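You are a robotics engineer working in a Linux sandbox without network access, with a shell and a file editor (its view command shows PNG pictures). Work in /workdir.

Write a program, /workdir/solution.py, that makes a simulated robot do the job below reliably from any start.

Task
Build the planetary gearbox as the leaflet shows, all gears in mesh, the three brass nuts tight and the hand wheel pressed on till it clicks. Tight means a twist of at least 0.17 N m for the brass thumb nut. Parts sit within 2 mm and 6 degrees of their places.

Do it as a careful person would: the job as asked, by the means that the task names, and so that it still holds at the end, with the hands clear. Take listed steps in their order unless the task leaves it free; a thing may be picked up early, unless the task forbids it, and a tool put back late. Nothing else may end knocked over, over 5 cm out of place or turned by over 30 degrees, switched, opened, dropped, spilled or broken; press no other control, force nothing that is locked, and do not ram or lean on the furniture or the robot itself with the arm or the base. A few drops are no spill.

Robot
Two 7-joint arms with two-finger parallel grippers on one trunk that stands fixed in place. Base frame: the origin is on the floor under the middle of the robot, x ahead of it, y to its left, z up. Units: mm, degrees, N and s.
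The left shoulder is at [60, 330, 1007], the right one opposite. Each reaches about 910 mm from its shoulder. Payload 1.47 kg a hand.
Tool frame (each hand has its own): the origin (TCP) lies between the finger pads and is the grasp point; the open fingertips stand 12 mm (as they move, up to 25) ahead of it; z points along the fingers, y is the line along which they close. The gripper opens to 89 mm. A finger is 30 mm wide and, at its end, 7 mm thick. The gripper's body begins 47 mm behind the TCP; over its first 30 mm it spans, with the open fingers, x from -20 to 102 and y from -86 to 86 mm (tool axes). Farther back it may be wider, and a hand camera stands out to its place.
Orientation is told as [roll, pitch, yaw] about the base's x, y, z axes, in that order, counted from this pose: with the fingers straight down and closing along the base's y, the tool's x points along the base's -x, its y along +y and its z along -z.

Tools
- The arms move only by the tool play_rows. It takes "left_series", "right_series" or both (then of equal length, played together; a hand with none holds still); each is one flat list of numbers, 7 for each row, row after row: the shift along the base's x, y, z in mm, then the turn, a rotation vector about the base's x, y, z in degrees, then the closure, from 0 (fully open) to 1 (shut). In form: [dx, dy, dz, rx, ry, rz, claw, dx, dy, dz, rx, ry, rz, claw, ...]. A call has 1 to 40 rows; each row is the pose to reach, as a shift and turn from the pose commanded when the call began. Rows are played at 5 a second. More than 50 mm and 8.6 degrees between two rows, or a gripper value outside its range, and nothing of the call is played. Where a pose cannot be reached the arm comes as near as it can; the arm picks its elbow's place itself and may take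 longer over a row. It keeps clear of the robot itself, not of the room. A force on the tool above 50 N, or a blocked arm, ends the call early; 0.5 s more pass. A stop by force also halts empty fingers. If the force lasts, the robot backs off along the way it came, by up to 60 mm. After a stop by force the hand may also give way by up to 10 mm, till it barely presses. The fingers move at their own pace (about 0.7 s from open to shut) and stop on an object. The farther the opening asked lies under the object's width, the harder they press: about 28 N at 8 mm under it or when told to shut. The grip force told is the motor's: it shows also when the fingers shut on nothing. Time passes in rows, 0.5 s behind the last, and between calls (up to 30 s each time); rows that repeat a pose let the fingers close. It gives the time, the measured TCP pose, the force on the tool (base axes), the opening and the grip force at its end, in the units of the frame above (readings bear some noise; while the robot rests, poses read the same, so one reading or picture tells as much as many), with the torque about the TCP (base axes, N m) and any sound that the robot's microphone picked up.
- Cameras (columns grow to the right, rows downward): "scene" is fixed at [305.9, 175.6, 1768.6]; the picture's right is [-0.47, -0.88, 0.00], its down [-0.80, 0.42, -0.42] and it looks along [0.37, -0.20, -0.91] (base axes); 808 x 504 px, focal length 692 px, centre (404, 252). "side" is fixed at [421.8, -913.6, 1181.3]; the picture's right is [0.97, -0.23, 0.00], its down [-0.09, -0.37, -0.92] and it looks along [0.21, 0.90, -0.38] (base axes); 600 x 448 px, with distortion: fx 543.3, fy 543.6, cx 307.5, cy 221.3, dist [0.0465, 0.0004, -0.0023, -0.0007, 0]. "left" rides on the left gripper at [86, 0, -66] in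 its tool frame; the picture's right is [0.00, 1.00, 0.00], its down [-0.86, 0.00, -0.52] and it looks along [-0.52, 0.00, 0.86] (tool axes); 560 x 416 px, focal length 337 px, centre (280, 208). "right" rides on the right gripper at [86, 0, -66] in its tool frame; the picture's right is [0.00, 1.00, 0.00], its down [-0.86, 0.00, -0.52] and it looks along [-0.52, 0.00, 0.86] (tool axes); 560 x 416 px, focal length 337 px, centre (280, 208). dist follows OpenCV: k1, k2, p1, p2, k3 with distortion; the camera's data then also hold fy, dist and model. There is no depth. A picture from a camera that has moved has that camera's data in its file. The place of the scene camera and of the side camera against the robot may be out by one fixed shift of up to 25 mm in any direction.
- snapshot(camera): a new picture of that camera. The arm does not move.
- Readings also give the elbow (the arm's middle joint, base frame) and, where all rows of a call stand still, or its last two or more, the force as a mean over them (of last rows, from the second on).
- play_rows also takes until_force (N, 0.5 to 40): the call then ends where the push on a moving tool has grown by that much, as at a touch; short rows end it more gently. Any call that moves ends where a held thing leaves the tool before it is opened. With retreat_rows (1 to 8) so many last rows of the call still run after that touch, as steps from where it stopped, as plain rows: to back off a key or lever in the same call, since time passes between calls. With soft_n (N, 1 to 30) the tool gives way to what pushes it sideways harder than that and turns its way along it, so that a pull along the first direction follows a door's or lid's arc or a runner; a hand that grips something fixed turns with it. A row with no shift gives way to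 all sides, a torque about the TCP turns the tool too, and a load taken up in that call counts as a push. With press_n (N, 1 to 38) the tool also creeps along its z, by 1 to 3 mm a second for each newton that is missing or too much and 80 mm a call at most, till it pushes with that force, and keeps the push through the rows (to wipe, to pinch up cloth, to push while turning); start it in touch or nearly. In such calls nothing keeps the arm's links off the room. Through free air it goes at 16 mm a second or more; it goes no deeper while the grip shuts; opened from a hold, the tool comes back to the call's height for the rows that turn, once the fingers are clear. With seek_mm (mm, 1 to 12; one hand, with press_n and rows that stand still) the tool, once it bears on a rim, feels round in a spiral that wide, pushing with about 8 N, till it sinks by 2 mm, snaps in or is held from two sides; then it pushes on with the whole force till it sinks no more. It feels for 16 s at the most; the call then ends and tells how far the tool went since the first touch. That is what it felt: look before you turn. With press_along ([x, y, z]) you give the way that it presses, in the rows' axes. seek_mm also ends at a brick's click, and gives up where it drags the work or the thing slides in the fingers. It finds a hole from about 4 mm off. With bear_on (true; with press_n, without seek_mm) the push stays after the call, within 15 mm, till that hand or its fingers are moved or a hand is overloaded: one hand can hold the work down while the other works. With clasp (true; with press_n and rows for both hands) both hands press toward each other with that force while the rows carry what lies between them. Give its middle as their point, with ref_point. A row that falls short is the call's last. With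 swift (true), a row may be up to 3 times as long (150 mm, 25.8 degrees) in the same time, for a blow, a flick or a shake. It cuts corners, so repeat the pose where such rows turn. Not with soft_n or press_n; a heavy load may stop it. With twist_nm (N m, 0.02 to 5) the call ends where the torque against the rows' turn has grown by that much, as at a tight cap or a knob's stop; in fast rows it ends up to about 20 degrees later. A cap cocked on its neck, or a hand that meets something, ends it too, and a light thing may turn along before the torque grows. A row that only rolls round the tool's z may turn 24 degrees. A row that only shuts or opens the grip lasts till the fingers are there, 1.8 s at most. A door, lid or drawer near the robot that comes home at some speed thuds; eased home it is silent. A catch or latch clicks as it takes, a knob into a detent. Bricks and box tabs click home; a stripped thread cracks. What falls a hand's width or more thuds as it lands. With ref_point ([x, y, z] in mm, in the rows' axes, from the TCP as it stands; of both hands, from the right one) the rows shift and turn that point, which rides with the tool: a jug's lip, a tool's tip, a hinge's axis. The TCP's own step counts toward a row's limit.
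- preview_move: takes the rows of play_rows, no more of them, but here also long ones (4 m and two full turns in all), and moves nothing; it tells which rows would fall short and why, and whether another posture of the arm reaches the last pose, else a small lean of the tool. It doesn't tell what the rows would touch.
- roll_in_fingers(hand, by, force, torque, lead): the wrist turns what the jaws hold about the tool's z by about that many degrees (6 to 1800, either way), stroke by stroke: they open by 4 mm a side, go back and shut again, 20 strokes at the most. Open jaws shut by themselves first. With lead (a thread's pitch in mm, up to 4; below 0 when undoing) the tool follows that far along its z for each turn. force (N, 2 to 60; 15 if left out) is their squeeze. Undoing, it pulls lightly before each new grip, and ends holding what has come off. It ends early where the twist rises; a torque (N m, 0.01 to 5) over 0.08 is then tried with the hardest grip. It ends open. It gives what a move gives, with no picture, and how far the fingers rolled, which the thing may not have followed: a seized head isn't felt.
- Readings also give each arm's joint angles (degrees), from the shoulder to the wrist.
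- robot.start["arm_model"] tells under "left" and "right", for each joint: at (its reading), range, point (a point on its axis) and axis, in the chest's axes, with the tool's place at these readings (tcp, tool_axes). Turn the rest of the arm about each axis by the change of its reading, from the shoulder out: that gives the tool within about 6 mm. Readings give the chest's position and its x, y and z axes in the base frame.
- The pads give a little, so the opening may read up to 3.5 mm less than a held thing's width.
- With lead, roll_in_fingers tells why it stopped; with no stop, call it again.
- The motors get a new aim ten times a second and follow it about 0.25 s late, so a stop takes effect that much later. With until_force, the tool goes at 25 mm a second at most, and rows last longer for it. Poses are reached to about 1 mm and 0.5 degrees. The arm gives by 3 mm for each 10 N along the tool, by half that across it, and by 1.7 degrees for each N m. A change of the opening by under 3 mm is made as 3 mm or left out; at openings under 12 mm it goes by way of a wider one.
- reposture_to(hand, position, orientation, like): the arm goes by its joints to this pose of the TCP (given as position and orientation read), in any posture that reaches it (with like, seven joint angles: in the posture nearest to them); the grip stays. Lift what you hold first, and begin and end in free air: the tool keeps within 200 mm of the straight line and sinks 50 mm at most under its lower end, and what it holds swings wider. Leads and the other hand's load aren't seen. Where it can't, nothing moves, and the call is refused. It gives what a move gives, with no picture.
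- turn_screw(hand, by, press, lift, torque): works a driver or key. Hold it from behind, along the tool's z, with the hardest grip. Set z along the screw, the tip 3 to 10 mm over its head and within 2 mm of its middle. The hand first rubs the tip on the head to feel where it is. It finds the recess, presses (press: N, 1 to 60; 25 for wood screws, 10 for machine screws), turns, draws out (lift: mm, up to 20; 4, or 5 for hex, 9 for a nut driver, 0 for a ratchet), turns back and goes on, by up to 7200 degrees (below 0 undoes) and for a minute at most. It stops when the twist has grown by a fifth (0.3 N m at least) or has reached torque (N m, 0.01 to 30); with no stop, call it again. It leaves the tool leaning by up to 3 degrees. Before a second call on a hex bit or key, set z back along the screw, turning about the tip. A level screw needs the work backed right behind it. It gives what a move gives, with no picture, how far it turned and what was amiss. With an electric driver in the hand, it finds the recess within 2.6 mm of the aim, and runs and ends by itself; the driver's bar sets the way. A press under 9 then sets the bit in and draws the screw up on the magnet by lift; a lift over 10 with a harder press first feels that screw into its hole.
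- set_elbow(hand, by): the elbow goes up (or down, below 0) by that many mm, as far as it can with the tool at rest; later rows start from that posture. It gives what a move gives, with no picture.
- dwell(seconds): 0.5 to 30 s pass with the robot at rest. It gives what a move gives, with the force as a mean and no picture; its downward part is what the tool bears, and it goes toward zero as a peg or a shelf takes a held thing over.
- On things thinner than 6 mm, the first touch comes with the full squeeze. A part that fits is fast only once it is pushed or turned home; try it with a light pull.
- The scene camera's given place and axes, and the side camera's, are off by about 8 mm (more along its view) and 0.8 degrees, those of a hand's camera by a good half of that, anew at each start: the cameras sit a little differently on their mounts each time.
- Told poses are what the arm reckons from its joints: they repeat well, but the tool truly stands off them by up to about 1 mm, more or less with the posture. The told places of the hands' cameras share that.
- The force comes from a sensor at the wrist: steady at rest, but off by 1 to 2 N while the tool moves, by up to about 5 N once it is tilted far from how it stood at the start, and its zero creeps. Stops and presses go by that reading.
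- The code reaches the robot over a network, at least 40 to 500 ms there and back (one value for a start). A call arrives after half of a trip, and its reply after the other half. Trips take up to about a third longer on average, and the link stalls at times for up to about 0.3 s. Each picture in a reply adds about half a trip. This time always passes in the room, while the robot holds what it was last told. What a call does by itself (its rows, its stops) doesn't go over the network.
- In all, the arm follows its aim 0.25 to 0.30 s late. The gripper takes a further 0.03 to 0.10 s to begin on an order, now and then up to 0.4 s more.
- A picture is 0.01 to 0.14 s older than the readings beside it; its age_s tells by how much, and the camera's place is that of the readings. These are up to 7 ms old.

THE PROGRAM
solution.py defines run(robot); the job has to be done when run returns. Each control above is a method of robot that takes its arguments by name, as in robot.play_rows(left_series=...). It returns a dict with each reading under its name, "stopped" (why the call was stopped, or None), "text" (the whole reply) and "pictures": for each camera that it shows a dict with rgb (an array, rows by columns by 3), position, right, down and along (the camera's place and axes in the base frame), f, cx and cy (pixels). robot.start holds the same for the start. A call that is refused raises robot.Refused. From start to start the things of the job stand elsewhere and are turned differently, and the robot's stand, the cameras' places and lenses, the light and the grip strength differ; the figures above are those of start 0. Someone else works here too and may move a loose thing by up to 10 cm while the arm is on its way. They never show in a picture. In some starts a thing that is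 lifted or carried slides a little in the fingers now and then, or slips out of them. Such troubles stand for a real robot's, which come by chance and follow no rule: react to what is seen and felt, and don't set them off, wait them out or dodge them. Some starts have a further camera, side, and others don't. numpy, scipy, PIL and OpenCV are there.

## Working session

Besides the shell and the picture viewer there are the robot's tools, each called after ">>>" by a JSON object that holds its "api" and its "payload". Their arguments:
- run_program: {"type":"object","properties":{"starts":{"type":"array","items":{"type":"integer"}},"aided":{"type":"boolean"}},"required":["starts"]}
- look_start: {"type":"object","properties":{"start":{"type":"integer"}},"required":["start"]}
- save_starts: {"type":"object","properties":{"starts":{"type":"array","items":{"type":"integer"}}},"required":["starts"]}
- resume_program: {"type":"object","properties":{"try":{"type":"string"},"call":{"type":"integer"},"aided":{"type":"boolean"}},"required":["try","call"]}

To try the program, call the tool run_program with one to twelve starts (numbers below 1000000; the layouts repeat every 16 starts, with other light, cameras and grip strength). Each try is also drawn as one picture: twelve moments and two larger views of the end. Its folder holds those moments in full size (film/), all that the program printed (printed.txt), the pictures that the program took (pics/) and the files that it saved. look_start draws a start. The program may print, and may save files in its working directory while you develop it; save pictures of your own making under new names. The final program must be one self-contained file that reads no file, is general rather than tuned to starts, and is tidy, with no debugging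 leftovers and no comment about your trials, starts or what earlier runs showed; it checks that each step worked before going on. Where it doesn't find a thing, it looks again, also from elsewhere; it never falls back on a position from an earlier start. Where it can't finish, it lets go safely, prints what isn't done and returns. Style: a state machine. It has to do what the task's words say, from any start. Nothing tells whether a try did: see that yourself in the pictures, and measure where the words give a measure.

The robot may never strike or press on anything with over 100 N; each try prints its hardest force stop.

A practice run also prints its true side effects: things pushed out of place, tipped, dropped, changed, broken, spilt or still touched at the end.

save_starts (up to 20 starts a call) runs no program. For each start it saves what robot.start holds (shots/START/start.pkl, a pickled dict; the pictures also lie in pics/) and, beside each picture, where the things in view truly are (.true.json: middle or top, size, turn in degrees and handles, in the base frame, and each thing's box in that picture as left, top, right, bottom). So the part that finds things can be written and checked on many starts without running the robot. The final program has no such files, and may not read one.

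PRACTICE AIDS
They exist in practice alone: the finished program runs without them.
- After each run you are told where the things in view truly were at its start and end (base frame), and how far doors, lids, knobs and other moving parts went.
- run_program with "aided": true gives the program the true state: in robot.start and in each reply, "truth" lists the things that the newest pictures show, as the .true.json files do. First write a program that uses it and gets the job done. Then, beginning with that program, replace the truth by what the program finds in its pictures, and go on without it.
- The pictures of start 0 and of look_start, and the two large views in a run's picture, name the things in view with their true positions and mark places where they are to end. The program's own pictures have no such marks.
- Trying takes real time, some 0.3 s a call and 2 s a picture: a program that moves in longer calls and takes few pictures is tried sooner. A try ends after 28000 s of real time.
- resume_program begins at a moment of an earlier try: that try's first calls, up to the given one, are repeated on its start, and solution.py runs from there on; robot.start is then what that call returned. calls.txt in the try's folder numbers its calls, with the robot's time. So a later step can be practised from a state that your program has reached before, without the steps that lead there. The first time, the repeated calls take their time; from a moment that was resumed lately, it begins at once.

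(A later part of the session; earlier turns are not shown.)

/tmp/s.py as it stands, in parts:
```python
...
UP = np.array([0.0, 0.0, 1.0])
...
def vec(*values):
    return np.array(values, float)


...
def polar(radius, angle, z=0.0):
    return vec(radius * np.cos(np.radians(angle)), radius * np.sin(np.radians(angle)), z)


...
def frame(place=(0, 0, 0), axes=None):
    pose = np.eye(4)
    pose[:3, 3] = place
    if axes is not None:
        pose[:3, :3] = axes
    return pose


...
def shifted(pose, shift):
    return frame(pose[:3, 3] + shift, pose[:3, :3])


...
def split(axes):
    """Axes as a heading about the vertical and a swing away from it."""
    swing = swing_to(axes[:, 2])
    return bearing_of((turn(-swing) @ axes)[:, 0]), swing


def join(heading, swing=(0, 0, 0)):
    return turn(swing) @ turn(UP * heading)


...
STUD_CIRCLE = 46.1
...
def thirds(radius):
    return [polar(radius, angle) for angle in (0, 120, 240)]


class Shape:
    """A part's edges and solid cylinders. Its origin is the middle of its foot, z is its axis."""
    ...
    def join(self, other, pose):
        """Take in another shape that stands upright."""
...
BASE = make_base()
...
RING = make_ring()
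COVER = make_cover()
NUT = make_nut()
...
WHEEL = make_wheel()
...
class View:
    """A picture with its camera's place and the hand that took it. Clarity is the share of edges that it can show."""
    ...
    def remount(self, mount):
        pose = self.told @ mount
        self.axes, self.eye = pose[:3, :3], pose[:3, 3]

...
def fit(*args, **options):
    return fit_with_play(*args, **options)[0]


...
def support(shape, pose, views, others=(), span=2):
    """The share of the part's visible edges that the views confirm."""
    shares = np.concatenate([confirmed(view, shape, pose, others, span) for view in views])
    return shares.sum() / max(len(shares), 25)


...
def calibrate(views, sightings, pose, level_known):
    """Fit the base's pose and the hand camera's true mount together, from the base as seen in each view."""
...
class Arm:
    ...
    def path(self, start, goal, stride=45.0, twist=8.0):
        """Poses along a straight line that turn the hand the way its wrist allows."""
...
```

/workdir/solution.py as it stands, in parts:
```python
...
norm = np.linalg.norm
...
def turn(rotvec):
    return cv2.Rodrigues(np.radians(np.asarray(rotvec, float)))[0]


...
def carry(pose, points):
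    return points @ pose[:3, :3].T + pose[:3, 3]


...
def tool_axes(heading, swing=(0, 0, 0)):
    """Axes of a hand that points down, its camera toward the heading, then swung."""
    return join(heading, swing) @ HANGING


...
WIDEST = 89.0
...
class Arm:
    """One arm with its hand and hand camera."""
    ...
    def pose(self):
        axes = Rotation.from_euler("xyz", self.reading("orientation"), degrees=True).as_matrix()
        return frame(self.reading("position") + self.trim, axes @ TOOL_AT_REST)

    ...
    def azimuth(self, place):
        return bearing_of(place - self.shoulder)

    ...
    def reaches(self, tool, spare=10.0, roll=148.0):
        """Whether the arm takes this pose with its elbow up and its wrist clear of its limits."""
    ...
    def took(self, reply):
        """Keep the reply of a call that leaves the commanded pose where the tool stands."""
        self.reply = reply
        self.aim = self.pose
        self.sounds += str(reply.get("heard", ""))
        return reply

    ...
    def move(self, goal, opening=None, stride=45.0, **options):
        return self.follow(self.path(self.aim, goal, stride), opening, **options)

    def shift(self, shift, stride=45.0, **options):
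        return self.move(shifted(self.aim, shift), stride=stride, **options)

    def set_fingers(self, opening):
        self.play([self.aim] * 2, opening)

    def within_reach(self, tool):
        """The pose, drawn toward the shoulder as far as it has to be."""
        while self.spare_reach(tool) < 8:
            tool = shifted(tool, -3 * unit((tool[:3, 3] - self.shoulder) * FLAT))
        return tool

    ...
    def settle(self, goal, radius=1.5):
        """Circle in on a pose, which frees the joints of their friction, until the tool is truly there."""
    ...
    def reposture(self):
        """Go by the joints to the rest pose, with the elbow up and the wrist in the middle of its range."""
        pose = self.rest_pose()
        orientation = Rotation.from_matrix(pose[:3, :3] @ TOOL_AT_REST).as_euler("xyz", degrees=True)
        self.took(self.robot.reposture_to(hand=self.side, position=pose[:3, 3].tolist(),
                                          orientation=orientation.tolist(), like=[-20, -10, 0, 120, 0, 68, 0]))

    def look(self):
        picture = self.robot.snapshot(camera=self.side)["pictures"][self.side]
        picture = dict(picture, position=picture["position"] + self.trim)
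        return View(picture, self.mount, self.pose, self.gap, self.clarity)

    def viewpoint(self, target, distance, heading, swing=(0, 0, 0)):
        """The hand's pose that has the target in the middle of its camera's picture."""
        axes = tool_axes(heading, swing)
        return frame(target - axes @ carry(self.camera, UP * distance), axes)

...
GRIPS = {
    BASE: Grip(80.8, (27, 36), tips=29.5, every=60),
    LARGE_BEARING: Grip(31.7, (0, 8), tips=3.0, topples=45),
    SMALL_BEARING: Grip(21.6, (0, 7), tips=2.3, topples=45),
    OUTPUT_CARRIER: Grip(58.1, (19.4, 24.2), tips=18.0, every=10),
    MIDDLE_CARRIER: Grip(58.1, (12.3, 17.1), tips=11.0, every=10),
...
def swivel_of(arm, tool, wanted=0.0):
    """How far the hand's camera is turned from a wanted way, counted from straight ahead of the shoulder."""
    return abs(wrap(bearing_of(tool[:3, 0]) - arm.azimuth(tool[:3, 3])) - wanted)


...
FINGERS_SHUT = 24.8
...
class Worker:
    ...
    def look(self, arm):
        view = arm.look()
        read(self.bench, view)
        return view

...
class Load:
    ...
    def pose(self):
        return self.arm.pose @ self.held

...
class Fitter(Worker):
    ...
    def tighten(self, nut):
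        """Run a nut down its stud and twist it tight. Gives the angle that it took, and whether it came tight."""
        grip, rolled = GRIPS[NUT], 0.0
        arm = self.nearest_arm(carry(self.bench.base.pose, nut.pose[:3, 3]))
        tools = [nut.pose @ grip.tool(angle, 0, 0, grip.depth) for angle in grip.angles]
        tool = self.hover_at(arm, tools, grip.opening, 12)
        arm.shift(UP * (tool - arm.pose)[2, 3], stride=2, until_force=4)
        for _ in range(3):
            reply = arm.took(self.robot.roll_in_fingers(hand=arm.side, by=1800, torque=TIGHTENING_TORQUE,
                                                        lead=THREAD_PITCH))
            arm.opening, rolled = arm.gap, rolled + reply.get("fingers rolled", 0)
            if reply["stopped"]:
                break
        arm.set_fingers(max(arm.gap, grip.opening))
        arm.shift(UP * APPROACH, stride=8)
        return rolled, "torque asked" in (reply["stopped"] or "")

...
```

```bash
cd /workdir/dev; cat > t_end2.py <<'E'
from lib import *
# nut heights over the cover, by a joint fit of the last views with one camera mount
LOW=Shape('g',200); LOW.join(BASE,np.eye(4))
for sh,z in ((RING,36.4),(RING,54.4),(COVER,72.4)): LOW.join(sh,frame(UP*z))
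def load(f):
    d=json.load(open(f[:-3]+'json')); d['rgb']=np.array(Image.open(f).convert('RGB')); return View(d)
for arg in sys.argv[1:]:
    run,p,q=arg.split(':'); x,y,a=map(float,p.split(',')); B=frame(vec(x,y,753.7),join(a+90)); B0=frame(vec(*map(float,q.split(',')),753.7))
    F=sorted(glob.glob(f'/workdir/runs/{run}/pics/*.png'),key=lambda f:int(os.path.basename(f).split('_')[0])); side=F[-1].split('_')[-1]
    C=[load(f) for f in [f for f in F if f.endswith(side)][:5]]
    S=[max((fit(BASE,shifted(B0,polar(r,w)),[v],vec(15,15,15,.1,.1,3),(9,7,5,4,3,2)) for r,w in [(0,0)]+[(6,w) for w in range(0,360,60)]),key=lambda P:support(BASE,P,[v])) for v in C]
    keep=[k for k in range(5) if support(BASE,S[k],[C[k]])>0.35]
    _,mount=calibrate([C[k] for k in keep],[S[k] for k in keep],B0,True)
    V=[load(f) for f in F[-3:-1]]
    for v in V: v.remount(mount)
    O=[(NUT,B@frame(s+UP*78.3)) for s in thirds(STUD_CIRCLE)]+[(WHEEL,B@frame(UP*100))]
    P=fit(LOW,B,V,vec(4,4,3,.001,.001,3),(6,4,3,2,2),O); P=fit(LOW,P,V,vec(4,4,3,.001,.001,3),(3,2,2),O)
    cov=fit(COVER,P@frame(UP*72.4),V,vec(.5,.5,3,.001,.001,1),(3,2,2),O)
    out=[]
    for s in thirds(STUD_CIRCLE):
        O2=[(LOW,P),O[-1]]
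        N=max((fit(NUT,P@frame(s+UP*(78.3+dz)),V,vec(1,1,3,.001,.001,10),(4,3,2,2),O2) for dz in (0,2.5,5)),key=lambda N:support(NUT,N,V,O2))
        out.append(f"{N[2,3]-P[2,3]:.1f}(s{support(NUT,N,V,O2):.2f})")
    print(run,len(keep),f"base z{P[2,3]:.1f} s{support(LOW,P,V,O):.2f} cover {cov[2,3]-P[2,3]:.1f} nuts",*out,flush=True)
E
python3 t_end2.py 030_start96:624,-66,-90:715,-70 030_start97:617,35,-90:715,-120 030_start98:629,24,-88:715,30 030_start99:623,-68,-89:715,-120 030_start100:618,-118,-90:715,-170 030_start101:629,22,-89:715,-20 030_start102:635,-129,-89:715,-170 030_start103:620,-74,-86:715,-70 030_start104:624,-17,-91:715,-70 030_start105:601,56,-89:698,45 030_start106:615,16,-91:715,30
```

```text
030_start96 5 base z754.0 s0.73 cover 73.1 nuts 80.5(s0.71) 79.5(s0.80) 80.4(s0.77)
030_start97 5 base z754.8 s0.53 cover 72.7 nuts 79.6(s0.56) 79.1(s0.76) 79.2(s0.43)
030_start98 5 base z753.3 s0.20 cover 72.4 nuts 83.3(s0.16) 85.1(s0.16) 79.9(s0.48)
030_start99 5 base z753.9 s0.72 cover 72.7 nuts 80.5(s0.78) 79.5(s0.74) 80.2(s0.73)
030_start100 5 base z754.1 s0.66 cover 72.5 nuts 80.3(s0.72) 80.0(s0.72) 80.0(s0.67)
030_start101 5 base z748.0 s0.24 cover 70.8 nuts 81.1(s0.19) 80.1(s0.34) 81.7(s0.19)
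030_start102 5 base z754.1 s0.64 cover 72.6 nuts 80.0(s0.76) 79.7(s0.74) 79.5(s0.73)
030_start103 5 base z753.7 s0.73 cover 73.0 nuts 81.3(s0.69) 80.7(s0.78) 81.1(s0.74)
030_start104 5 base z754.4 s0.54 cover 72.4 nuts 78.4(s0.69) 78.5(s0.70) 79.3(s0.58)
030_start105 5 base z751.2 s0.47 cover 73.3 nuts 82.6(s0.55) 79.9(s0.63) 81.0(s0.66)
030_start106 5 base z753.4 s0.29 cover 72.7 nuts 77.8(s0.23) 82.7(s0.29) 79.3(s0.14)
```

```bash
cd /workdir; cp solution.py final_030.py; sed -n '12,49p;68,174p' dev/src/40_arm.py; tail -2 runs/030_start103/calls.txt
```

```text
class Arm:
    """One arm with its hand and hand camera."""

    def __init__(self, robot, side):
        self.robot = robot
        self.side = side
        self.sign = 1 if side == "left" else -1
        self.reply = robot.start
        self.shoulder = vec(*robot.start["chest position"]) + robot.start["arm_model"][side]["point"][0]
        self.trim = 0 * UP
        self.aim = self.pose
        self.opening = min(self.gap, WIDEST)
        self.mount = np.eye(4)
        self.clarity = 1.0
        self.sounds = ""
        self.camera = inverse(self.pose) @ View(robot.start["pictures"][side]).told

    def reading(self, name):
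        return self.reply[f"{self.side}_{name}"]

    @property
    def pose(self):
        axes = Rotation.from_euler("xyz", self.reading("orientation"), degrees=True).as_matrix()
        return frame(self.reading("position") + self.trim, axes @ TOOL_AT_REST)

    @property
    def gap(self):
        return self.reading("finger_gap")

    @property
    def force(self):
        return vec(*self.reading("wrist_force"))

    def azimuth(self, place):
        return bearing_of(place - self.shoulder)

                and angle_between(forearm - (forearm @ z) * z, tool[:3, 0]) < roll)

    def correct(self, shift):
        """From now on, take the told poses to be out by a further shift."""
        self.trim = self.trim + shift
        self.aim = shifted(self.aim, shift)

    def took(self, reply):
        """Keep the reply of a call that leaves the commanded pose where the tool stands."""
        self.reply = reply
        self.aim = self.pose
        self.sounds += str(reply.get("heard", ""))
        return reply

    def play(self, poses, opening=None, **options):
        """Play the poses as rows. Tells whether the last one was reached."""
        self.opening = self.opening if opening is None else float(np.clip(opening, 0, WIDEST))
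        rows = [float(value) for pose in poses for value in (
            *(pose[:3, 3] - self.aim[:3, 3]), *rotvec_of(pose[:3, :3] @ self.aim[:3, :3].T),
            1 - self.opening / WIDEST)]
        self.took(self.robot.play_rows(**{self.side + "_series": rows}, **options))
        miss = inverse(self.pose) @ poses[-1]
        arrived = (not self.reply["stopped"] and "press_n" not in options
                   and norm(miss[:3, 3]) < 6 and norm(rotvec_of(miss[:3, :3])) < 2.5)
        if arrived and (norm(miss[:3, 3]) < 2 or norm(self.force) > 2.5):
            self.aim = poses[-1]
        return arrived

    def path(self, start, goal, stride=45.0, twist=8.0):
        """Poses along a straight line that turn the hand the way its wrist allows."""
        ends = []
        for pose in (start, goal):
            heading, swing = split(pose[:3, :3] @ HANGING)
            azimuth = self.azimuth(pose[:3, 3])
            ends.append(np.r_[pose[:3, 3], azimuth + wrap(heading - azimuth), swing])
        change = ends[1] - ends[0]
        count = int(np.ceil(max(1, norm(change[:3]) / stride, (abs(change[3]) + norm(change[4:])) / twist)))
        steps = [ends[0] + change * k / count for k in range(1, count + 1)]
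        return [frame(step[:3], tool_axes(step[3], step[4:])) for step in steps]

    def follow(self, poses, opening=None, **options):
        return all(self.play(poses[k:k + 40], opening, **options) for k in range(0, len(poses), 40))

    def move(self, goal, opening=None, stride=45.0, **options):
        return self.follow(self.path(self.aim, goal, stride), opening, **options)

    def shift(self, shift, stride=45.0, **options):
        return self.move(shifted(self.aim, shift), stride=stride, **options)

    def set_fingers(self, opening):
        self.play([self.aim] * 2, opening)

    def within_reach(self, tool):
        """The pose, drawn toward the shoulder as far as it has to be."""
        while self.spare_reach(tool) < 8:
            tool = shifted(tool, -3 * unit((tool[:3, 3] - self.shoulder) * FLAT))
        return tool

    def unload(self):
        """Rise until the hand no longer presses."""
        for _ in range(4):
            if self.force[2] < 2:
                break
            self.play([shifted(self.aim, UP * self.force[2] * 0.65)])
        self.aim = self.pose

    def settle(self, goal, radius=1.5):
        """Circle in on a pose, which frees the joints of their friction, until the tool is truly there."""
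        aim = goal
        for _ in range(2):
            swirl = [shifted(aim, polar(radius, 72 * k) * (1 - k / 12)) for k in range(13)]
            self.follow(self.path(self.aim, aim, 4.0) + swirl)
            miss = goal[:3, 3] - self.pose[:3, 3]
            if norm(miss[:2]) < 0.4 and abs(miss[2]) < 1.2:
                break
            aim = shifted(aim, np.clip(0.8 * miss, -3, 3))

    def raise_elbow(self):
        """The elbow creeps outward and down as the arm works. Bring it back up while the tool stays."""
        for _ in range(2):
            if abs(self.reading("joint angles")[2]) > ELBOW_CREEP:
                self.took(self.robot.set_elbow(hand=self.side, by=300))

    def rest_pose(self):
        place = self.shoulder + polar(450, 20 * self.sign, -10)
        return frame(place, tool_axes(self.azimuth(place)))

    def reposture(self):
        """Go by the joints to the rest pose, with the elbow up and the wrist in the middle of its range."""
        pose = self.rest_pose()
        orientation = Rotation.from_matrix(pose[:3, :3] @ TOOL_AT_REST).as_euler("xyz", degrees=True)
        self.took(self.robot.reposture_to(hand=self.side, position=pose[:3, 3].tolist(),
                                          orientation=orientation.tolist(), like=[-20, -10, 0, 120, 0, 68, 0]))

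    def look(self):
        picture = self.robot.snapshot(camera=self.side)["pictures"][self.side]
        picture = dict(picture, position=picture["position"] + self.trim)
        return View(picture, self.mount, self.pose, self.gap, self.clarity)

    def viewpoint(self, target, distance, heading, swing=(0, 0, 0)):
        """The hand's pose that has the target in the middle of its camera's picture."""
        axes = tool_axes(heading, swing)
        return frame(target - axes @ carry(self.camera, UP * distance), axes)

    def lean(self, place, angle):
        """The swing that lets the fingers point away from the shoulder, which adds reach."""
        return angle * np.cross(unit((place - self.shoulder) * FLAT), UP)
753 2210.9 s play_rows
754 2216.2 s play_rows
```

```bash
cd /workdir; cat > dev/insp.py <<'E'


def run(robot):
    import pickle
    B = frame(vec(620, -74, 754), join(4))
    arm = Arm(robot, "right")
    arm.reposture()

    def go(tool, opening=0):
        high = lambda p: shifted(p, UP * (960 - p[2, 3]))
        arm.move(high(arm.aim) if arm.aim[2, 3] < 960 else arm.aim)
        arm.move(arm.within_reach(high(tool)), opening)
        return arm.move(tool, stride=10, until_force=6)

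    def touch(name, r, bearing, z):
        place = carry(B, polar(r, bearing, z + FINGERS_SHUT + 7))
        tools = [frame(place, tool_axes(4 + bearing + w)) for w in (90, -90)]
        tool = min(tools, key=lambda t: swivel_of(arm, t))
        go(tool)
        arm.settle(tool)
        arm.shift(-UP * 16, stride=0.5, until_force=3)
        arm.shift(-UP * 1.0)
        print(name, bearing, "height %.2f" % (arm.pose[2, 3] - FINGERS_SHUT - 754), "F", arm.force, flush=True)
        arm.shift(UP * 10, stride=3)

    for b in (0, 120, 240):
        touch("nut top", 47, b, 95)
    for b in (60, 180, 300):
        touch("cover top", 44, b, 79)
    touch("wheel top", 0, 0, 121)
    touch("board", 105, 270, 0)
    for k, b in enumerate((0, 120, 240)):
        target = carry(B, polar(46.2, b, 82))
        for h in (-100, 100):
            tool = arm.viewpoint(target + UP * 25, 200, arm.azimuth(target) + h)
            tool = frame(target) @ frame(axes=turn(tool[:3, 1] * -32)) @ frame(-target) @ tool
            if tool[2, 3] < 900:
                tool = shifted(tool, UP * (900 - tool[2, 3]))
            if arm.reaches(tool) and norm((tool[:3, 3] - B[:3, 3])[:2]) > 0:
                go(tool, WIDEST)
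                arm.look()
    grip = GRIPS[NUT]
    for b in (0, 120, 240):
        nut = B @ frame(polar(46.2, b, 78.3))
        tools = [nut @ grip.tool(b + a, 0, 0, grip.depth) for a in (0, 180)]
        tool = min(tools, key=lambda t: swivel_of(arm, t))
        tools = [nut @ grip.tool(a, 0, 0, grip.depth) for a in grip.angles]
        tool = min((t for t in tools if abs(t[:3, 1] @ (B[:3, :3] @ polar(1, b))) < 0.3), key=lambda t: swivel_of(arm, t))
        go(shifted(tool, UP * 12), grip.opening)
        arm.settle(shifted(tool, UP * 12))
        arm.shift(-UP * 12, stride=2, until_force=4)
        reply = arm.took(robot.roll_in_fingers(hand="right", by=90, torque=0.18, lead=1.0))
        print("twist", b, reply["stopped"], reply.get("fingers rolled"), flush=True)
        arm.set_fingers(max(arm.gap, grip.opening))
        arm.shift(UP * 40, stride=8)
E
cat final_030.py dev/insp.py > solution.py; python3 -c "import solution"
```

```text
(no output)
```

>>> {"api": "resume_program", "payload": {"try": "030_start103", "call": 754}}

```text
start 103: the program crashed; ended at 2216 s after 0 calls; force stops 0; side effects: none; picture: runs/031_start103/film.png
truly, at the start (base frame, mm): gearbox base middle [715.0, -70.0, 796.0], turned -90.0 degrees; large bearing middle [556.0, 96.0, 758.0], turned -87.0 degrees; output carrier middle [601.0, -117.0, 771.0], turned -6.0 degrees; middle carrier middle [695.0, -205.0, 768.0], turned -100.0 degrees; planet gear middle [663.0, 186.0, 759.0], turned -159.0 degrees; planet gear middle [608.0, 20.0, 759.0], turned 165.0 degrees; planet gear middle [816.0, -72.0, 759.0], turned -68.0 degrees; planet gear middle [637.0, 267.0, 745.0], turned -36.0 degrees; planet gear middle [584.0, 219.0, 759.0], turned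 132.0 degrees; planet gear middle [604.0, 80.0, 759.0], turned -5.0 degrees; ring gear middle [777.0, 271.0, 759.0], turned -151.0 degrees; ring gear middle [783.0, 67.0, 763.0], turned -90.0 degrees; input sun gear middle [614.0, -422.0, 764.0], turned -66.0 degrees; gearbox cover middle [806.0, -395.0, 760.0], turned 77.0 degrees; small bearing middle [543.0, -50.0, 751.0], turned 81.0 degrees; shaft spacer middle [760.0, -270.0, 759.0], turned 76.0 degrees
truly, at the end (base frame, mm): gearbox base middle [620.0, -74.0, 796.0], turned -86.0 degrees; large bearing middle [620.0, -73.0, 787.0], turned -131.0 degrees; output carrier middle [621.0, -73.0, 790.0], turned 5.0 degrees; middle carrier middle [621.0, -74.0, 811.0], turned -115.0 degrees; planet gear middle [608.0, -56.0, 820.0], turned -161.0 degrees; planet gear middle [612.0, -93.0, 802.0], turned 169.0 degrees; planet gear middle [608.0, -56.0, 802.0], turned -73.0 degrees; planet gear middle [642.0, -72.0, 820.0], turned 168.0 degrees; planet gear middle [611.0, -93.0, 820.0], turned 50.0 degrees; planet gear middle [642.0, -72.0, 802.0], turned -37.0 degrees; ring gear middle [618.0, -80.0, 818.0], turned 154.0 degrees; ring gear middle [627.0, -73.0, 799.0], turned -85.0 degrees; input sun gear middle [620.0, -74.0, 839.0], turned -25.0 degrees; gearbox cover middle [618.0, -80.0, 834.0], turned 155.0 degrees; small bearing middle [620.0, -74.0, 839.0], turned 35.0 degrees; shaft spacer middle [620.0, -74.0, 848.0], turned 110.0 degrees
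Traceback (most recent call last):
  File "solution.py", line 2824, in run
    arm = Arm(robot, "right")
  File "solution.py", line 707, in __init__
    self.camera = inverse(self.pose) @ View(robot.start["pictures"][side]).told
                                            ~~~~~~~~~~~~~~~~~~~~~~~^^^^^^
KeyError: 'right'
```

```bash
cd /workdir; sed -i 's|^    import pickle$|    robot.start["pictures"] = dict(robot.snapshot(camera="right")["pictures"])|' dev/insp.py; cat final_030.py dev/insp.py > solution.py; python3 -c "import solution"
```

```text
(no output)
```

>>> {"api": "resume_program", "payload": {"try": "030_start103", "call": 754}}

```text
start 103: the program ran to its end; ended at 2528 s after 112 calls; force stops 0; side effects: none; picture: runs/032_start103/film.png
truly, at the start (base frame, mm): gearbox base middle [715.0, -70.0, 796.0], turned -90.0 degrees; large bearing middle [556.0, 96.0, 758.0], turned -87.0 degrees; output carrier middle [601.0, -117.0, 771.0], turned -6.0 degrees; middle carrier middle [695.0, -205.0, 768.0], turned -100.0 degrees; planet gear middle [663.0, 186.0, 759.0], turned -159.0 degrees; planet gear middle [608.0, 20.0, 759.0], turned 165.0 degrees; planet gear middle [816.0, -72.0, 759.0], turned -68.0 degrees; planet gear middle [637.0, 267.0, 745.0], turned -36.0 degrees; planet gear middle [584.0, 219.0, 759.0], turned 132.0 degrees; planet gear middle [604.0, 80.0, 759.0], turned -5.0 degrees; ring gear middle [777.0, 271.0, 759.0], turned -151.0 degrees; ring gear middle [783.0, 67.0, 763.0], turned -90.0 degrees; input sun gear middle [614.0, -422.0, 764.0], turned -66.0 degrees; gearbox cover middle [806.0, -395.0, 760.0], turned 77.0 degrees; small bearing middle [543.0, -50.0, 751.0], turned 81.0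 degrees; shaft spacer middle [760.0, -270.0, 759.0], turned 76.0 degrees
truly, at the end (base frame, mm): gearbox base middle [620.0, -74.0, 796.0], turned -86.0 degrees; ring gear middle [618.0, -80.0, 818.0], turned 155.0 degrees; ring gear middle [627.0, -73.0, 799.0], turned -85.0 degrees; gearbox cover middle [618.0, -80.0, 834.0], turned 155.0 degrees; small bearing middle [620.0, -74.0, 839.0], turned 35.0 degrees; shaft spacer middle [620.0, -74.0, 848.0], turned 110.0 degrees; brass thumb nut middle [594.0, -36.0, 840.0], turned 60.0 degrees; brass thumb nut middle [666.0, -70.0, 840.0], turned -85.0 degrees; brass thumb nut middle [601.0, -115.0, 840.0], turned 28.0 degrees; hand wheel middle [620.0, -74.0, 864.0], turned 35.0 degrees; gearbox work board middle [700.0, -70.0, 757.0], turned -90.0 degrees; grey work t-shirt middle [772.0, 582.0, 784.0], its own corners (two of the hem, then the upper outer ends) [[678.0, 574.0, 743.0], [782.0, 601.0, 742.0], [691.0, 453.0, 752.0], [703.0, 642.0, 741.0]], the middle of its top edge [882.0, 550.0, 745.0], 12% lying open; gearbox leaflet middle [984.0, -31.0, 873.0], turned -87.0 degrees
nut top 0 height 93.30 F [ 0.5 -0.8  2. ]
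nut top 120 height 93.50 F [ 0.6 -0.8  1.6]
nut top 240 height 93.60 F [ 0.8 -1.1  1.7]
cover top 60 height 78.50 F [ 0.6 -1.   1.6]
cover top 180 height 78.40 F [ 0.1 -1.3  2. ]
cover top 300 height 78.30 F [ 0.5 -0.9  1.7]
wheel top 0 height 119.90 F [ 0.7 -0.7  2. ]
board 270 height -0.50 F [ 0.3 -0.8  1.7]
twist 0 the twist at the wrist rose to the torque asked for 1.0
twist 120 the twist at the wrist rose to the torque asked for 1.0
twist 240 the twist at the wrist rose to the torque asked for 1.0
```

```bash
cd /workdir; cp final_030.py solution.py; cmp solution.py runs/030_start96/solution.py && echo "restored, identical to the file of batch 030"
```

```text
restored, identical to the file of batch 030
```

>>> {"api": "run_program", "payload": {"starts": [107,108,109,110,127,114,117,118,121,122]}}

```text
start 107: the program ran to its end; ended at 2334 s after 691 calls; force stops 1, the hardest at 50 N; side effects: none; picture: runs/033_start107/film.png
truly, at the start (base frame, mm): gearbox base middle [715.0, -70.0, 796.0], turned -90.0 degrees; large bearing middle [552.0, 109.0, 758.0], turned 40.0 degrees; output carrier middle [683.0, -274.0, 771.0], turned -69.0 degrees; middle carrier middle [592.0, -16.0, 768.0], turned -44.0 degrees; planet gear middle [706.0, 163.0, 759.0], turned 11.0 degrees; planet gear middle [823.0, -19.0, 759.0], turned -112.0 degrees; planet gear middle [631.0, -204.0, 759.0], turned -97.0 degrees; planet gear middle [554.0, 287.0, 745.0], turned -136.0 degrees; planet gear middle [624.0, 290.0, 745.0], turned 92.0 degrees; planet gear middle [604.0, 80.0, 759.0], turned -5.0 degrees; ring gear middle [795.0, 268.0, 760.0], turned -153.0 degrees; ring gear middle [783.0, 67.0, 763.0], turned -90.0 degrees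; input sun gear middle [614.0, -412.0, 764.0], turned 2.0 degrees; gearbox cover middle [800.0, -378.0, 761.0], turned -85.0 degrees; small bearing middle [541.0, -147.0, 750.0], turned 55.0 degrees; shaft spacer middle [522.0, 169.0, 745.0], turned 58.0 degrees
truly, at the end (base frame, mm): gearbox base middle [617.0, -34.0, 796.0], turned -90.0 degrees; large bearing middle [617.0, -34.0, 787.0], turned 0.0 degrees; output carrier middle [617.0, -34.0, 790.0], turned -1.0 degrees; middle carrier middle [618.0, -34.0, 811.0], turned 0.0 degrees; planet gear middle [607.0, -16.0, 820.0], turned -16.0 degrees; planet gear middle [639.0, -34.0, 802.0], turned -106.0 degrees; planet gear middle [607.0, -53.0, 802.0], turned -47.0 degrees; planet gear middle [607.0, -53.0, 820.0], turned 106.0 degrees; planet gear middle [639.0, -34.0, 820.0], turned 103.0 degrees; planet gear middle [607.0, -15.0, 802.0], turned -15.0 degrees; ring gear middle [614.0, -40.0, 818.0], turned 150.0 degrees; ring gear middle [624.0, -34.0, 799.0], turned -91.0 degrees; input sun gear middle [617.0, -34.0, 839.0], turned 30.0 degrees; gearbox cover middle [624.0, -34.0, 834.0], turned -91.0 degrees; small bearing middle [617.0, -35.0, 839.0], turned 24.0 degrees; shaft spacer middle [617.0, -35.0, 848.0], turned 67.0 degrees
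tighten_nut: the nut has not come tight
fit_part: the spacer has slid too far in the fingers
The gearbox is built.

start 108: the program ran to its end; ended at 2033 s after 644 calls; force stops 0; side effects: none; picture: runs/033_start108/film.png
truly, at the start (base frame, mm): gearbox base middle [715.0, -70.0, 796.0], turned -90.0 degrees; large bearing middle [669.0, 123.0, 758.0], turned 180.0 degrees; output carrier middle [788.0, -205.0, 773.0], turned -65.0 degrees; middle carrier middle [695.0, -205.0, 768.0], turned -100.0 degrees; planet gear middle [668.0, 210.0, 759.0], turned -90.0 degrees; planet gear middle [595.0, -91.0, 759.0], turned -139.0 degrees; planet gear middle [543.0, 58.0, 753.0], turned 105.0 degrees; planet gear middle [559.0, 233.0, 759.0], turned 118.0 degrees; planet gear middle [579.0, 298.0, 745.0], turned -162.0 degrees; planet gear middle [604.0, 80.0, 759.0], turned -5.0 degrees; ring gear middle [829.0, 254.0, 759.0], turned -52.0 degrees; ring gear middle [783.0, 67.0, 763.0], turned -90.0 degrees; input sun gear middle [562.0, -287.0, 778.0], turned -148.0 degrees; gearbox cover middle [791.0, -425.0, 755.0], turned -154.0 degrees; small bearing middle [619.0, -135.0, 757.0], turned 73.0 degrees; shaft spacer middle [531.0, 144.0, 745.0], turned -16.0 degrees
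truly, at the end (base frame, mm): gearbox base middle [630.0, -29.0, 796.0], turned -90.0 degrees; large bearing middle [630.0, -29.0, 787.0], turned 135.0 degrees; output carrier middle [630.0, -29.0, 790.0], turned 0.0 degrees; middle carrier middle [630.0, -29.0, 811.0], turned -120.0 degrees; planet gear middle [619.0, -10.0, 820.0], turned -105.0 degrees; planet gear middle [619.0, -47.0, 802.0], turned -165.0 degrees; planet gear middle [651.0, -29.0, 802.0], turned 105.0 degrees; planet gear middle [619.0, -47.0, 820.0], turned 46.0 degrees; planet gear middle [651.0, -29.0, 820.0], turned -164.0 degrees; planet gear middle [619.0, -10.0, 802.0], turned -14.0 degrees; ring gear middle [637.0, -29.0, 818.0], turned -90.0 degrees; ring gear middle [636.0, -30.0, 799.0], turned -90.0 degrees; input sun gear middle [630.0, -29.0, 839.0], turned -120.0 degrees; gearbox cover middle [636.0, -29.0, 834.0], turned -90.0 degrees; small bearing middle [630.0, -29.0, 839.0], turned 136.0 degrees; shaft spacer middle [630.0, -29.0, 848.0], turned 12.0 degrees
The gearbox is built.

start 109: the program ran to its end; ended at 2146 s after 701 calls; force stops 0; side effects: none; picture: runs/033_start109/film.png
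truly, at the start (base frame, mm): gearbox base middle [715.0, 30.0, 796.0], turned -90.0 degrees; large bearing middle [600.0, 115.0, 758.0], turned -90.0 degrees; output carrier middle [788.0, -105.0, 773.0], turned -65.0 degrees; middle carrier middle [695.0, -105.0, 768.0], turned -100.0 degrees; planet gear middle [543.0, 169.0, 753.0], turned 63.0 degrees; planet gear middle [538.0, 117.0, 752.0], turned -88.0 degrees; planet gear middle [668.0, 186.0, 759.0], turned -56.0 degrees; planet gear middle [658.0, 243.0, 759.0], turned -154.0 degrees; planet gear middle [633.0, 363.0, 752.0], turned 16.0 degrees; planet gear middle [604.0, 180.0, 759.0], turned -5.0 degrees; ring gear middle [819.0, 370.0, 760.0], turned -122.0 degrees; ring gear middle [789.0, 205.0, 763.0], turned -111.0 degrees; input sun gear middle [578.0, -283.0, 778.0], turned 103.0 degrees; gearbox cover middle [752.0, -268.0, 761.0], turned 90.0 degrees; small bearing middle [536.0, 11.0, 743.0], turned -115.0 degrees; shaft spacer middle [618.0, -9.0, 759.0], turned 176.0 degrees
truly, at the end (base frame, mm): gearbox base middle [633.0, 64.0, 796.0], turned -89.0 degrees; large bearing middle [633.0, 64.0, 787.0], turned -106.0 degrees; output carrier middle [633.0, 64.0, 790.0], turned 1.0 degrees; middle carrier middle [633.0, 64.0, 811.0], turned -119.0 degrees; planet gear middle [623.0, 45.0, 802.0], turned 108.0 degrees; planet gear middle [655.0, 64.0, 820.0], turned -74.0 degrees; planet gear middle [654.0, 65.0, 802.0], turned -44.0 degrees; planet gear middle [622.0, 82.0, 820.0], turned -165.0 degrees; planet gear middle [623.0, 45.0, 820.0], turned 77.0 degrees; planet gear middle [622.0, 82.0, 802.0], turned -14.0 degrees; ring gear middle [630.0, 58.0, 818.0], turned 151.0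 degrees; ring gear middle [640.0, 64.0, 799.0], turned -89.0 degrees; input sun gear middle [632.0, 63.0, 839.0], turned 121.0 degrees; gearbox cover middle [630.0, 58.0, 834.0], turned 151.0 degrees; small bearing middle [633.0, 64.0, 839.0], turned 31.0 degrees; shaft spacer middle [633.0, 63.0, 848.0], turned -153.0 degrees
The gearbox is built.

start 110: the program ran to its end; ended at 2220 s after 713 calls; force stops 0; side effects: none; picture: runs/033_start110/film.png
truly, at the start (base frame, mm): gearbox base middle [702.0, -67.0, 796.0], turned -89.0 degrees; large bearing middle [637.0, 135.0, 758.0], turned 101.0 degrees; output carrier middle [777.0, -201.0, 773.0], turned -64.0 degrees; middle carrier middle [653.0, -193.0, 768.0], turned 75.0 degrees; planet gear middle [683.0, 204.0, 759.0], turned 103.0 degrees; planet gear middle [518.0, -98.0, 745.0], turned 104.0 degrees; planet gear middle [526.0, 25.0, 752.0], turned -54.0 degrees; planet gear middle [554.0, 230.0, 759.0], turned 160.0 degrees; planet gear middle [583.0, 296.0, 745.0], turned -162.0 degrees; planet gear middle [588.0, 81.0, 759.0], turned -4.0 degrees; ring gear middle [843.0, 237.0, 760.0], turned 57.0 degrees; ring gear middle [767.0, 71.0, 763.0], turned -89.0 degrees; input sun gear middle [860.0, -319.0, 764.0], turned 122.0 degrees; gearbox cover middle [762.0, -387.0, 761.0], turned -67.0 degrees; small bearing middle [522.0, 98.0, 743.0], turned -13.0 degrees; shaft spacer middle [660.0, 82.0, 759.0], turned -73.0 degrees
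truly, at the end (base frame, mm): gearbox base middle [622.0, -43.0, 796.0], turned -89.0 degrees; large bearing middle [622.0, -43.0, 787.0], turned 59.0 degrees; output carrier middle [622.0, -42.0, 790.0], turned 1.0 degrees; middle carrier middle [623.0, -43.0, 811.0], turned 121.0 degrees; planet gear middle [611.0, -25.0, 820.0], turned 77.0 degrees; planet gear middle [611.0, -24.0, 802.0], turned -131.0 degrees; planet gear middle [612.0, -61.0, 802.0], turned -15.0 degrees; planet gear middle [612.0, -62.0, 820.0], turned 77.0 degrees; planet gear middle [644.0, -43.0, 820.0], turned -162.0 degrees; planet gear middle [644.0, -43.0, 802.0], turned -44.0 degrees; ring gear middle [619.0, -38.0, 818.0], turned 31.0 degrees; ring gear middle [629.0, -43.0, 799.0], turned -89.0 degrees; input sun gear middle [622.0, -44.0, 839.0], turned 179.0 degrees; gearbox cover middle [619.0, -38.0, 834.0], turned 31.0 degrees; small bearing middle [622.0, -44.0, 839.0], turned 17.0 degrees; shaft spacer middle [622.0, -44.0, 848.0], turned -102.0 degrees
The gearbox is built.

start 127: the program ran to its end; ended at 2615 s after 823 calls; force stops 0; side effects: none; picture: runs/033_start127/film.png
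truly, at the start (base frame, mm): gearbox base middle [715.0, -170.0, 796.0], turned -90.0 degrees; large bearing middle [539.0, -161.0, 752.0], turned 103.0 degrees; output carrier middle [726.0, -276.0, 771.0], turned -4.0 degrees; middle carrier middle [564.0, -271.0, 768.0], turned 100.0 degrees; planet gear middle [687.0, 81.0, 759.0], turned 128.0 degrees; planet gear middle [776.0, 190.0, 745.0], turned 3.0 degrees; planet gear middle [702.0, 18.0, 759.0], turned 43.0 degrees; planet gear middle [594.0, 134.0, 759.0], turned -154.0 degrees; planet gear middle [637.0, 173.0, 745.0], turned 4.0 degrees; planet gear middle [604.0, -20.0, 759.0], turned -5.0 degrees; ring gear middle [783.0, 92.0, 763.0], turned -90.0 degrees; ring gear middle [783.0, -33.0, 763.0], turned -90.0 degrees; input sun gear middle [666.0, -447.0, 778.0], turned -42.0 degrees; gearbox cover middle [794.0, -486.0, 761.0], turned -148.0 degrees; small bearing middle [538.0, -97.0, 743.0], turned -6.0 degrees; shaft spacer middle [799.0, -129.0, 759.0], turned 157.0 degrees
truly, at the end (base frame, mm): gearbox base middle [641.0, -124.0, 796.0], turned -89.0 degrees; large bearing middle [641.0, -123.0, 787.0], turned 82.0 degrees; output carrier middle [641.0, -123.0, 790.0], turned 1.0 degrees; middle carrier middle [641.0, -123.0, 811.0], turned 120.0 degrees; planet gear middle [630.0, -105.0, 802.0], turned 76.0 degrees; planet gear middle [663.0, -123.0, 820.0], turned 14.0 degrees; planet gear middle [662.0, -123.0, 802.0], turned 45.0 degrees; planet gear middle [630.0, -142.0, 820.0], turned -164.0 degrees; planet gear middle [630.0, -105.0, 820.0], turned 15.0 degrees; planet gear middle [630.0, -142.0, 802.0], turned -43.0 degrees; ring gear middle [648.0, -124.0, 818.0],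 turned -90.0 degrees; ring gear middle [638.0, -118.0, 799.0], turned 31.0 degrees; input sun gear middle [640.0, -124.0, 839.0], turned 0.0 degrees; gearbox cover middle [648.0, -123.0, 834.0], turned -90.0 degrees; small bearing middle [640.0, -124.0, 839.0], turned 121.0 degrees; shaft spacer middle [640.0, -124.0, 848.0], turned 152.0 degrees
fit_part: the left arm did not get through
check: the nut is not in its place
The gearbox is built.

start 114: the program ran to its end; ended at 2190 s after 692 calls; force stops 0; side effects: none; picture: runs/033_start114/film.png
truly, at the start (base frame, mm): gearbox base middle [715.0, 30.0, 796.0], turned -90.0 degrees; large bearing middle [542.0, 176.0, 753.0], turned -52.0 degrees; output carrier middle [811.0, -193.0, 771.0], turned 100.0 degrees; middle carrier middle [625.0, -209.0, 768.0], turned -10.0 degrees; planet gear middle [610.0, 46.0, 759.0], turned 48.0 degrees; planet gear middle [785.0, 377.0, 745.0], turned 174.0 degrees; planet gear middle [655.0, 214.0, 759.0], turned -116.0 degrees; planet gear middle [583.0, 397.0, 745.0], turned -142.0 degrees; planet gear middle [528.0, 242.0, 745.0], turned 172.0 degrees; planet gear middle [604.0, 180.0, 759.0], turned -5.0 degrees; ring gear middle [783.0, 292.0, 763.0], turned -90.0 degrees; ring gear middle [783.0, 167.0, 763.0], turned -90.0 degrees; input sun gear middle [747.0, -172.0, 778.0], turned 95.0 degrees; gearbox cover middle [756.0, -313.0, 757.0], turned -177.0 degrees; small bearing middle [524.0, -78.0, 743.0], turned 177.0 degrees; shaft spacer middle [680.0, -93.0, 759.0], turned 109.0 degrees
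truly, at the end (base frame, mm): gearbox base middle [628.0, 23.0, 796.0], turned -91.0 degrees; large bearing middle [628.0, 23.0, 787.0], turned 14.0 degrees; output carrier middle [629.0, 23.0, 790.0], turned 119.0 degrees; middle carrier middle [628.0, 23.0, 811.0], turned -1.0 degrees; planet gear middle [618.0, 5.0, 802.0], turned 14.0 degrees; planet gear middle [618.0, 5.0, 820.0], turned 15.0 degrees; planet gear middle [650.0, 23.0, 802.0], turned -108.0 degrees; planet gear middle [650.0, 23.0, 820.0], turned -137.0 degrees; planet gear middle [618.0, 42.0, 820.0], turned 134.0 degrees; planet gear middle [618.0, 42.0, 802.0], turned -44.0 degrees; ring gear middle [635.0, 23.0, 818.0], turned -91.0 degrees; ring gear middle [635.0, 23.0, 799.0], turned -91.0 degrees; input sun gear middle [628.0, 24.0, 839.0], turned 121.0 degrees; gearbox cover middle [625.0, 17.0, 834.0], turned 149.0 degrees; small bearing middle [628.0, 24.0, 839.0], turned 179.0 degrees; shaft spacer middle [628.0, 24.0, 848.0], turned 139.0 degrees
tighten_nut: the nut has not come tight
The gearbox is built.

start 117: the program ran to its end; ended at 2047 s after 631 calls; force stops 0; side effects: none; picture: runs/033_start117/film.png
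truly, at the start (base frame, mm): gearbox base middle [715.0, -20.0, 796.0], turned -90.0 degrees; large bearing middle [545.0, 138.0, 754.0], turned -144.0 degrees; output carrier middle [804.0, -182.0, 771.0], turned 121.0 degrees; middle carrier middle [695.0, -155.0, 768.0], turned -100.0 degrees; planet gear middle [776.0, 342.0, 745.0], turned -130.0 degrees; planet gear middle [700.0, 150.0, 759.0], turned -81.0 degrees; planet gear middle [599.0, -109.0, 759.0], turned -144.0 degrees; planet gear middle [553.0, 328.0, 745.0], turned -159.0 degrees; planet gear middle [633.0, 220.0, 759.0], turned 168.0 degrees; planet gear middle [604.0, 130.0, 759.0], turned -5.0 degrees; ring gear middle [783.0, 242.0, 763.0], turned -90.0 degrees; ring gear middle [783.0, 117.0, 763.0], turned -90.0 degrees; input sun gear middle [648.0, -394.0, 764.0], turned 106.0 degrees; gearbox cover middle [766.0, -341.0, 762.0], turned 67.0 degrees; small bearing middle [581.0, -294.0, 757.0], turned 123.0 degrees; shaft spacer middle [644.0, 170.0, 759.0], turned -62.0 degrees
truly, at the end (base frame, mm): gearbox base middle [629.0, 22.0, 796.0], turned -90.0 degrees; large bearing middle [629.0, 22.0, 787.0], turned -97.0 degrees; output carrier middle [630.0, 22.0, 790.0], turned 121.0 degrees; middle carrier middle [629.0, 22.0, 811.0], turned -119.0 degrees; planet gear middle [618.0, 3.0, 820.0], turned -76.0 degrees; planet gear middle [651.0, 22.0, 802.0], turned -77.0 degrees; planet gear middle [619.0, 4.0, 802.0], turned -105.0 degrees; planet gear middle [651.0, 22.0, 820.0], turned -105.0 degrees; planet gear middle [618.0, 40.0, 820.0], turned 133.0 degrees; planet gear middle [618.0, 40.0, 802.0], turned -14.0 degrees; ring gear middle [635.0, 22.0, 818.0], turned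 -90.0 degrees; ring gear middle [635.0, 22.0, 799.0], turned -89.0 degrees; input sun gear middle [628.0, 22.0, 839.0], turned 153.0 degrees; gearbox cover middle [626.0, 16.0, 834.0], turned 150.0 degrees; small bearing middle [629.0, 22.0, 839.0], turned 152.0 degrees; shaft spacer middle [628.0, 22.0, 848.0], turned -78.0 degrees
The gearbox is built.

start 118: the program ran to its end; ended at 2527 s after 781 calls; force stops 0; side effects: none; picture: runs/033_start118/film.png
truly, at the start (base frame, mm): gearbox base middle [715.0, -170.0, 796.0], turned -90.0 degrees; large bearing middle [574.0, -328.0, 758.0], turned 147.0 degrees; output carrier middle [818.0, -287.0, 771.0], turned -16.0 degrees; middle carrier middle [664.0, -308.0, 768.0], turned 85.0 degrees; planet gear middle [615.0, -111.0, 759.0], turned -34.0 degrees; planet gear middle [669.0, -13.0, 759.0], turned 158.0 degrees; planet gear middle [804.0, 176.0, 745.0], turned -110.0 degrees; planet gear middle [615.0, 196.0, 745.0], turned 29.0 degrees; planet gear middle [617.0, 161.0, 752.0], turned 173.0 degrees; planet gear middle [604.0, -20.0, 759.0], turned -5.0 degrees; ring gear middle [783.0, 92.0, 763.0], turned -90.0 degrees; ring gear middle [783.0, -33.0, 763.0], turned -90.0 degrees; input sun gear middle [528.0, -243.0, 764.0], turned 94.0 degrees; gearbox cover middle [785.0, -428.0, 761.0], turned -90.0 degrees; small bearing middle [542.0, -410.0, 751.0], turned 85.0 degrees; shaft spacer middle [629.0, -370.0, 759.0], turned -68.0 degrees
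truly, at the end (base frame, mm): gearbox base middle [637.0, -129.0, 796.0], turned -89.0 degrees; large bearing middle [637.0, -129.0, 787.0], turned 148.0 degrees; output carrier middle [638.0, -129.0, 790.0], turned 1.0 degrees; middle carrier middle [637.0, -129.0, 811.0], turned 121.0 degrees; planet gear middle [626.0, -111.0, 802.0], turned -135.0 degrees; planet gear middle [659.0, -129.0, 802.0], turned 138.0 degrees; planet gear middle [659.0, -128.0, 820.0], turned -74.0 degrees; planet gear middle [626.0, -111.0, 820.0], turned -17.0 degrees; planet gear middle [626.0, -148.0, 820.0], turned 166.0 degrees; planet gear middle [627.0, -148.0, 802.0], turned -15.0 degrees; ring gear middle [643.0, -129.0, 818.0], turned -89.0 degrees; ring gear middle [633.0, -123.0, 799.0], turned 31.0 degrees; input sun gear middle [636.0, -129.0, 839.0], turned 123.0 degrees; gearbox cover middle [643.0, -129.0, 834.0], turned -89.0 degrees; small bearing middle [636.0, -129.0, 839.0], turned -136.0 degrees; shaft spacer middle [636.0, -130.0, 848.0], turned 12.0 degrees
The gearbox is built.

start 121: the program ran to its end; ended at 2039 s after 650 calls; force stops 0; side effects: none; picture: runs/033_start121/film.png
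truly, at the start (base frame, mm): gearbox base middle [698.0, 45.0, 796.0], turned -90.0 degrees; large bearing middle [569.0, 9.0, 758.0], turned -164.0 degrees; output carrier middle [772.0, -90.0, 773.0], turned -65.0 degrees; middle carrier middle [554.0, -260.0, 768.0], turned 177.0 degrees; planet gear middle [715.0, 328.0, 759.0], turned -80.0 degrees; planet gear middle [537.0, 189.0, 759.0], turned 57.0 degrees; planet gear middle [677.0, 218.0, 759.0], turned 131.0 degrees; planet gear middle [560.0, 322.0, 759.0], turned -114.0 degrees; planet gear middle [621.0, 293.0, 759.0], turned 73.0 degrees; planet gear middle [587.0, 194.0, 759.0], turned -5.0 degrees; ring gear middle [809.0, 378.0, 760.0], turned 144.0 degrees; ring gear middle [765.0, 182.0, 763.0], turned -90.0 degrees; input sun gear middle [717.0, -188.0, 778.0], turned -108.0 degrees; gearbox cover middle [766.0, -277.0, 761.0], turned -5.0 degrees; small bearing middle [530.0, -38.0, 751.0], turned 90.0 degrees; shaft spacer middle [802.0, 41.0, 759.0], turned -56.0 degrees
truly, at the end (base frame, mm): gearbox base middle [601.0, 56.0, 796.0], turned -90.0 degrees; large bearing middle [600.0, 56.0, 787.0], turned -119.0 degrees; output carrier middle [600.0, 55.0, 790.0], turned 0.0 degrees; middle carrier middle [600.0, 55.0, 811.0], turned -120.0 degrees; planet gear middle [590.0, 37.0, 820.0], turned -16.0 degrees; planet gear middle [621.0, 56.0, 802.0], turned 75.0 degrees; planet gear middle [589.0, 37.0, 802.0], turned -166.0 degrees; planet gear middle [622.0, 55.0, 820.0], turned -102.0 degrees; planet gear middle [590.0, 74.0, 820.0], turned 42.0 degrees; planet gear middle [590.0, 74.0, 802.0], turned -15.0 degrees; ring gear middle [597.0, 50.0, 818.0], turned 149.0 degrees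; ring gear middle [607.0, 56.0, 799.0], turned -90.0 degrees; input sun gear middle [600.0, 55.0, 839.0], turned -90.0 degrees; gearbox cover middle [608.0, 56.0, 834.0], turned -91.0 degrees; small bearing middle [600.0, 55.0, 839.0], turned -150.0 degrees; shaft spacer middle [600.0, 55.0, 848.0], turned -56.0 degrees
The gearbox is built.

start 122: the program ran to its end; ended at 2255 s after 766 calls; force stops 1, the hardest at 50 N; side effects: none; picture: runs/033_start122/film.png
truly, at the start (base frame, mm): gearbox base middle [715.0, 30.0, 796.0], turned -90.0 degrees; large bearing middle [529.0, 120.0, 744.0], turned -115.0 degrees; output carrier middle [812.0, -79.0, 771.0], turned -93.0 degrees; middle carrier middle [718.0, -121.0, 768.0], turned 73.0 degrees; planet gear middle [551.0, 229.0, 759.0], turned -150.0 degrees; planet gear middle [668.0, 248.0, 759.0], turned -73.0 degrees; planet gear middle [668.0, 186.0, 759.0], turned -56.0 degrees; planet gear middle [593.0, 383.0, 745.0], turned 166.0 degrees; planet gear middle [619.0, 329.0, 759.0], turned -58.0 degrees; planet gear middle [604.0, 180.0, 759.0], turned -5.0 degrees; ring gear middle [749.0, 345.0, 763.0], turned -38.0 degrees; ring gear middle [783.0, 167.0, 763.0], turned -90.0 degrees; input sun gear middle [625.0, 91.0, 778.0], turned -128.0 degrees; gearbox cover middle [771.0, -229.0, 761.0], turned -99.0 degrees; small bearing middle [539.0, -21.0, 743.0], turned 96.0 degrees; shaft spacer middle [646.0, -242.0, 759.0], turned -93.0 degrees
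truly, at the end (base frame, mm): gearbox base middle [616.0, 13.0, 796.0], turned -95.0 degrees; large bearing middle [616.0, 13.0, 787.0], turned -120.0 degrees; output carrier middle [616.0, 14.0, 790.0], turned -5.0 degrees; middle carrier middle [616.0, 14.0, 811.0], turned 111.0 degrees; planet gear middle [603.0, -4.0, 802.0], turned 103.0 degrees; planet gear middle [608.0, 34.0, 820.0], turned -103.0 degrees; planet gear middle [637.0, 12.0, 802.0], turned -50.0 degrees; planet gear middle [602.0, -3.0, 820.0], turned 46.0 degrees; planet gear middle [637.0, 10.0, 820.0], turned -42.0 degrees; planet gear middle [607.0, 33.0, 802.0], turned -19.0 degrees; ring gear middle [622.0, 13.0, 818.0], turned -95.0 degrees; ring gear middle [622.0, 13.0, 799.0], turned -95.0 degrees; input sun gear middle [616.0, 14.0, 839.0], turned -139.0 degrees; gearbox cover middle [623.0, 13.0, 834.0], turned -95.0 degrees; small bearing middle [616.0, 14.0, 839.0], turned 115.0 degrees; shaft spacer middle [616.0, 14.0, 848.0], turned -86.0 degrees
The gearbox is built.
```

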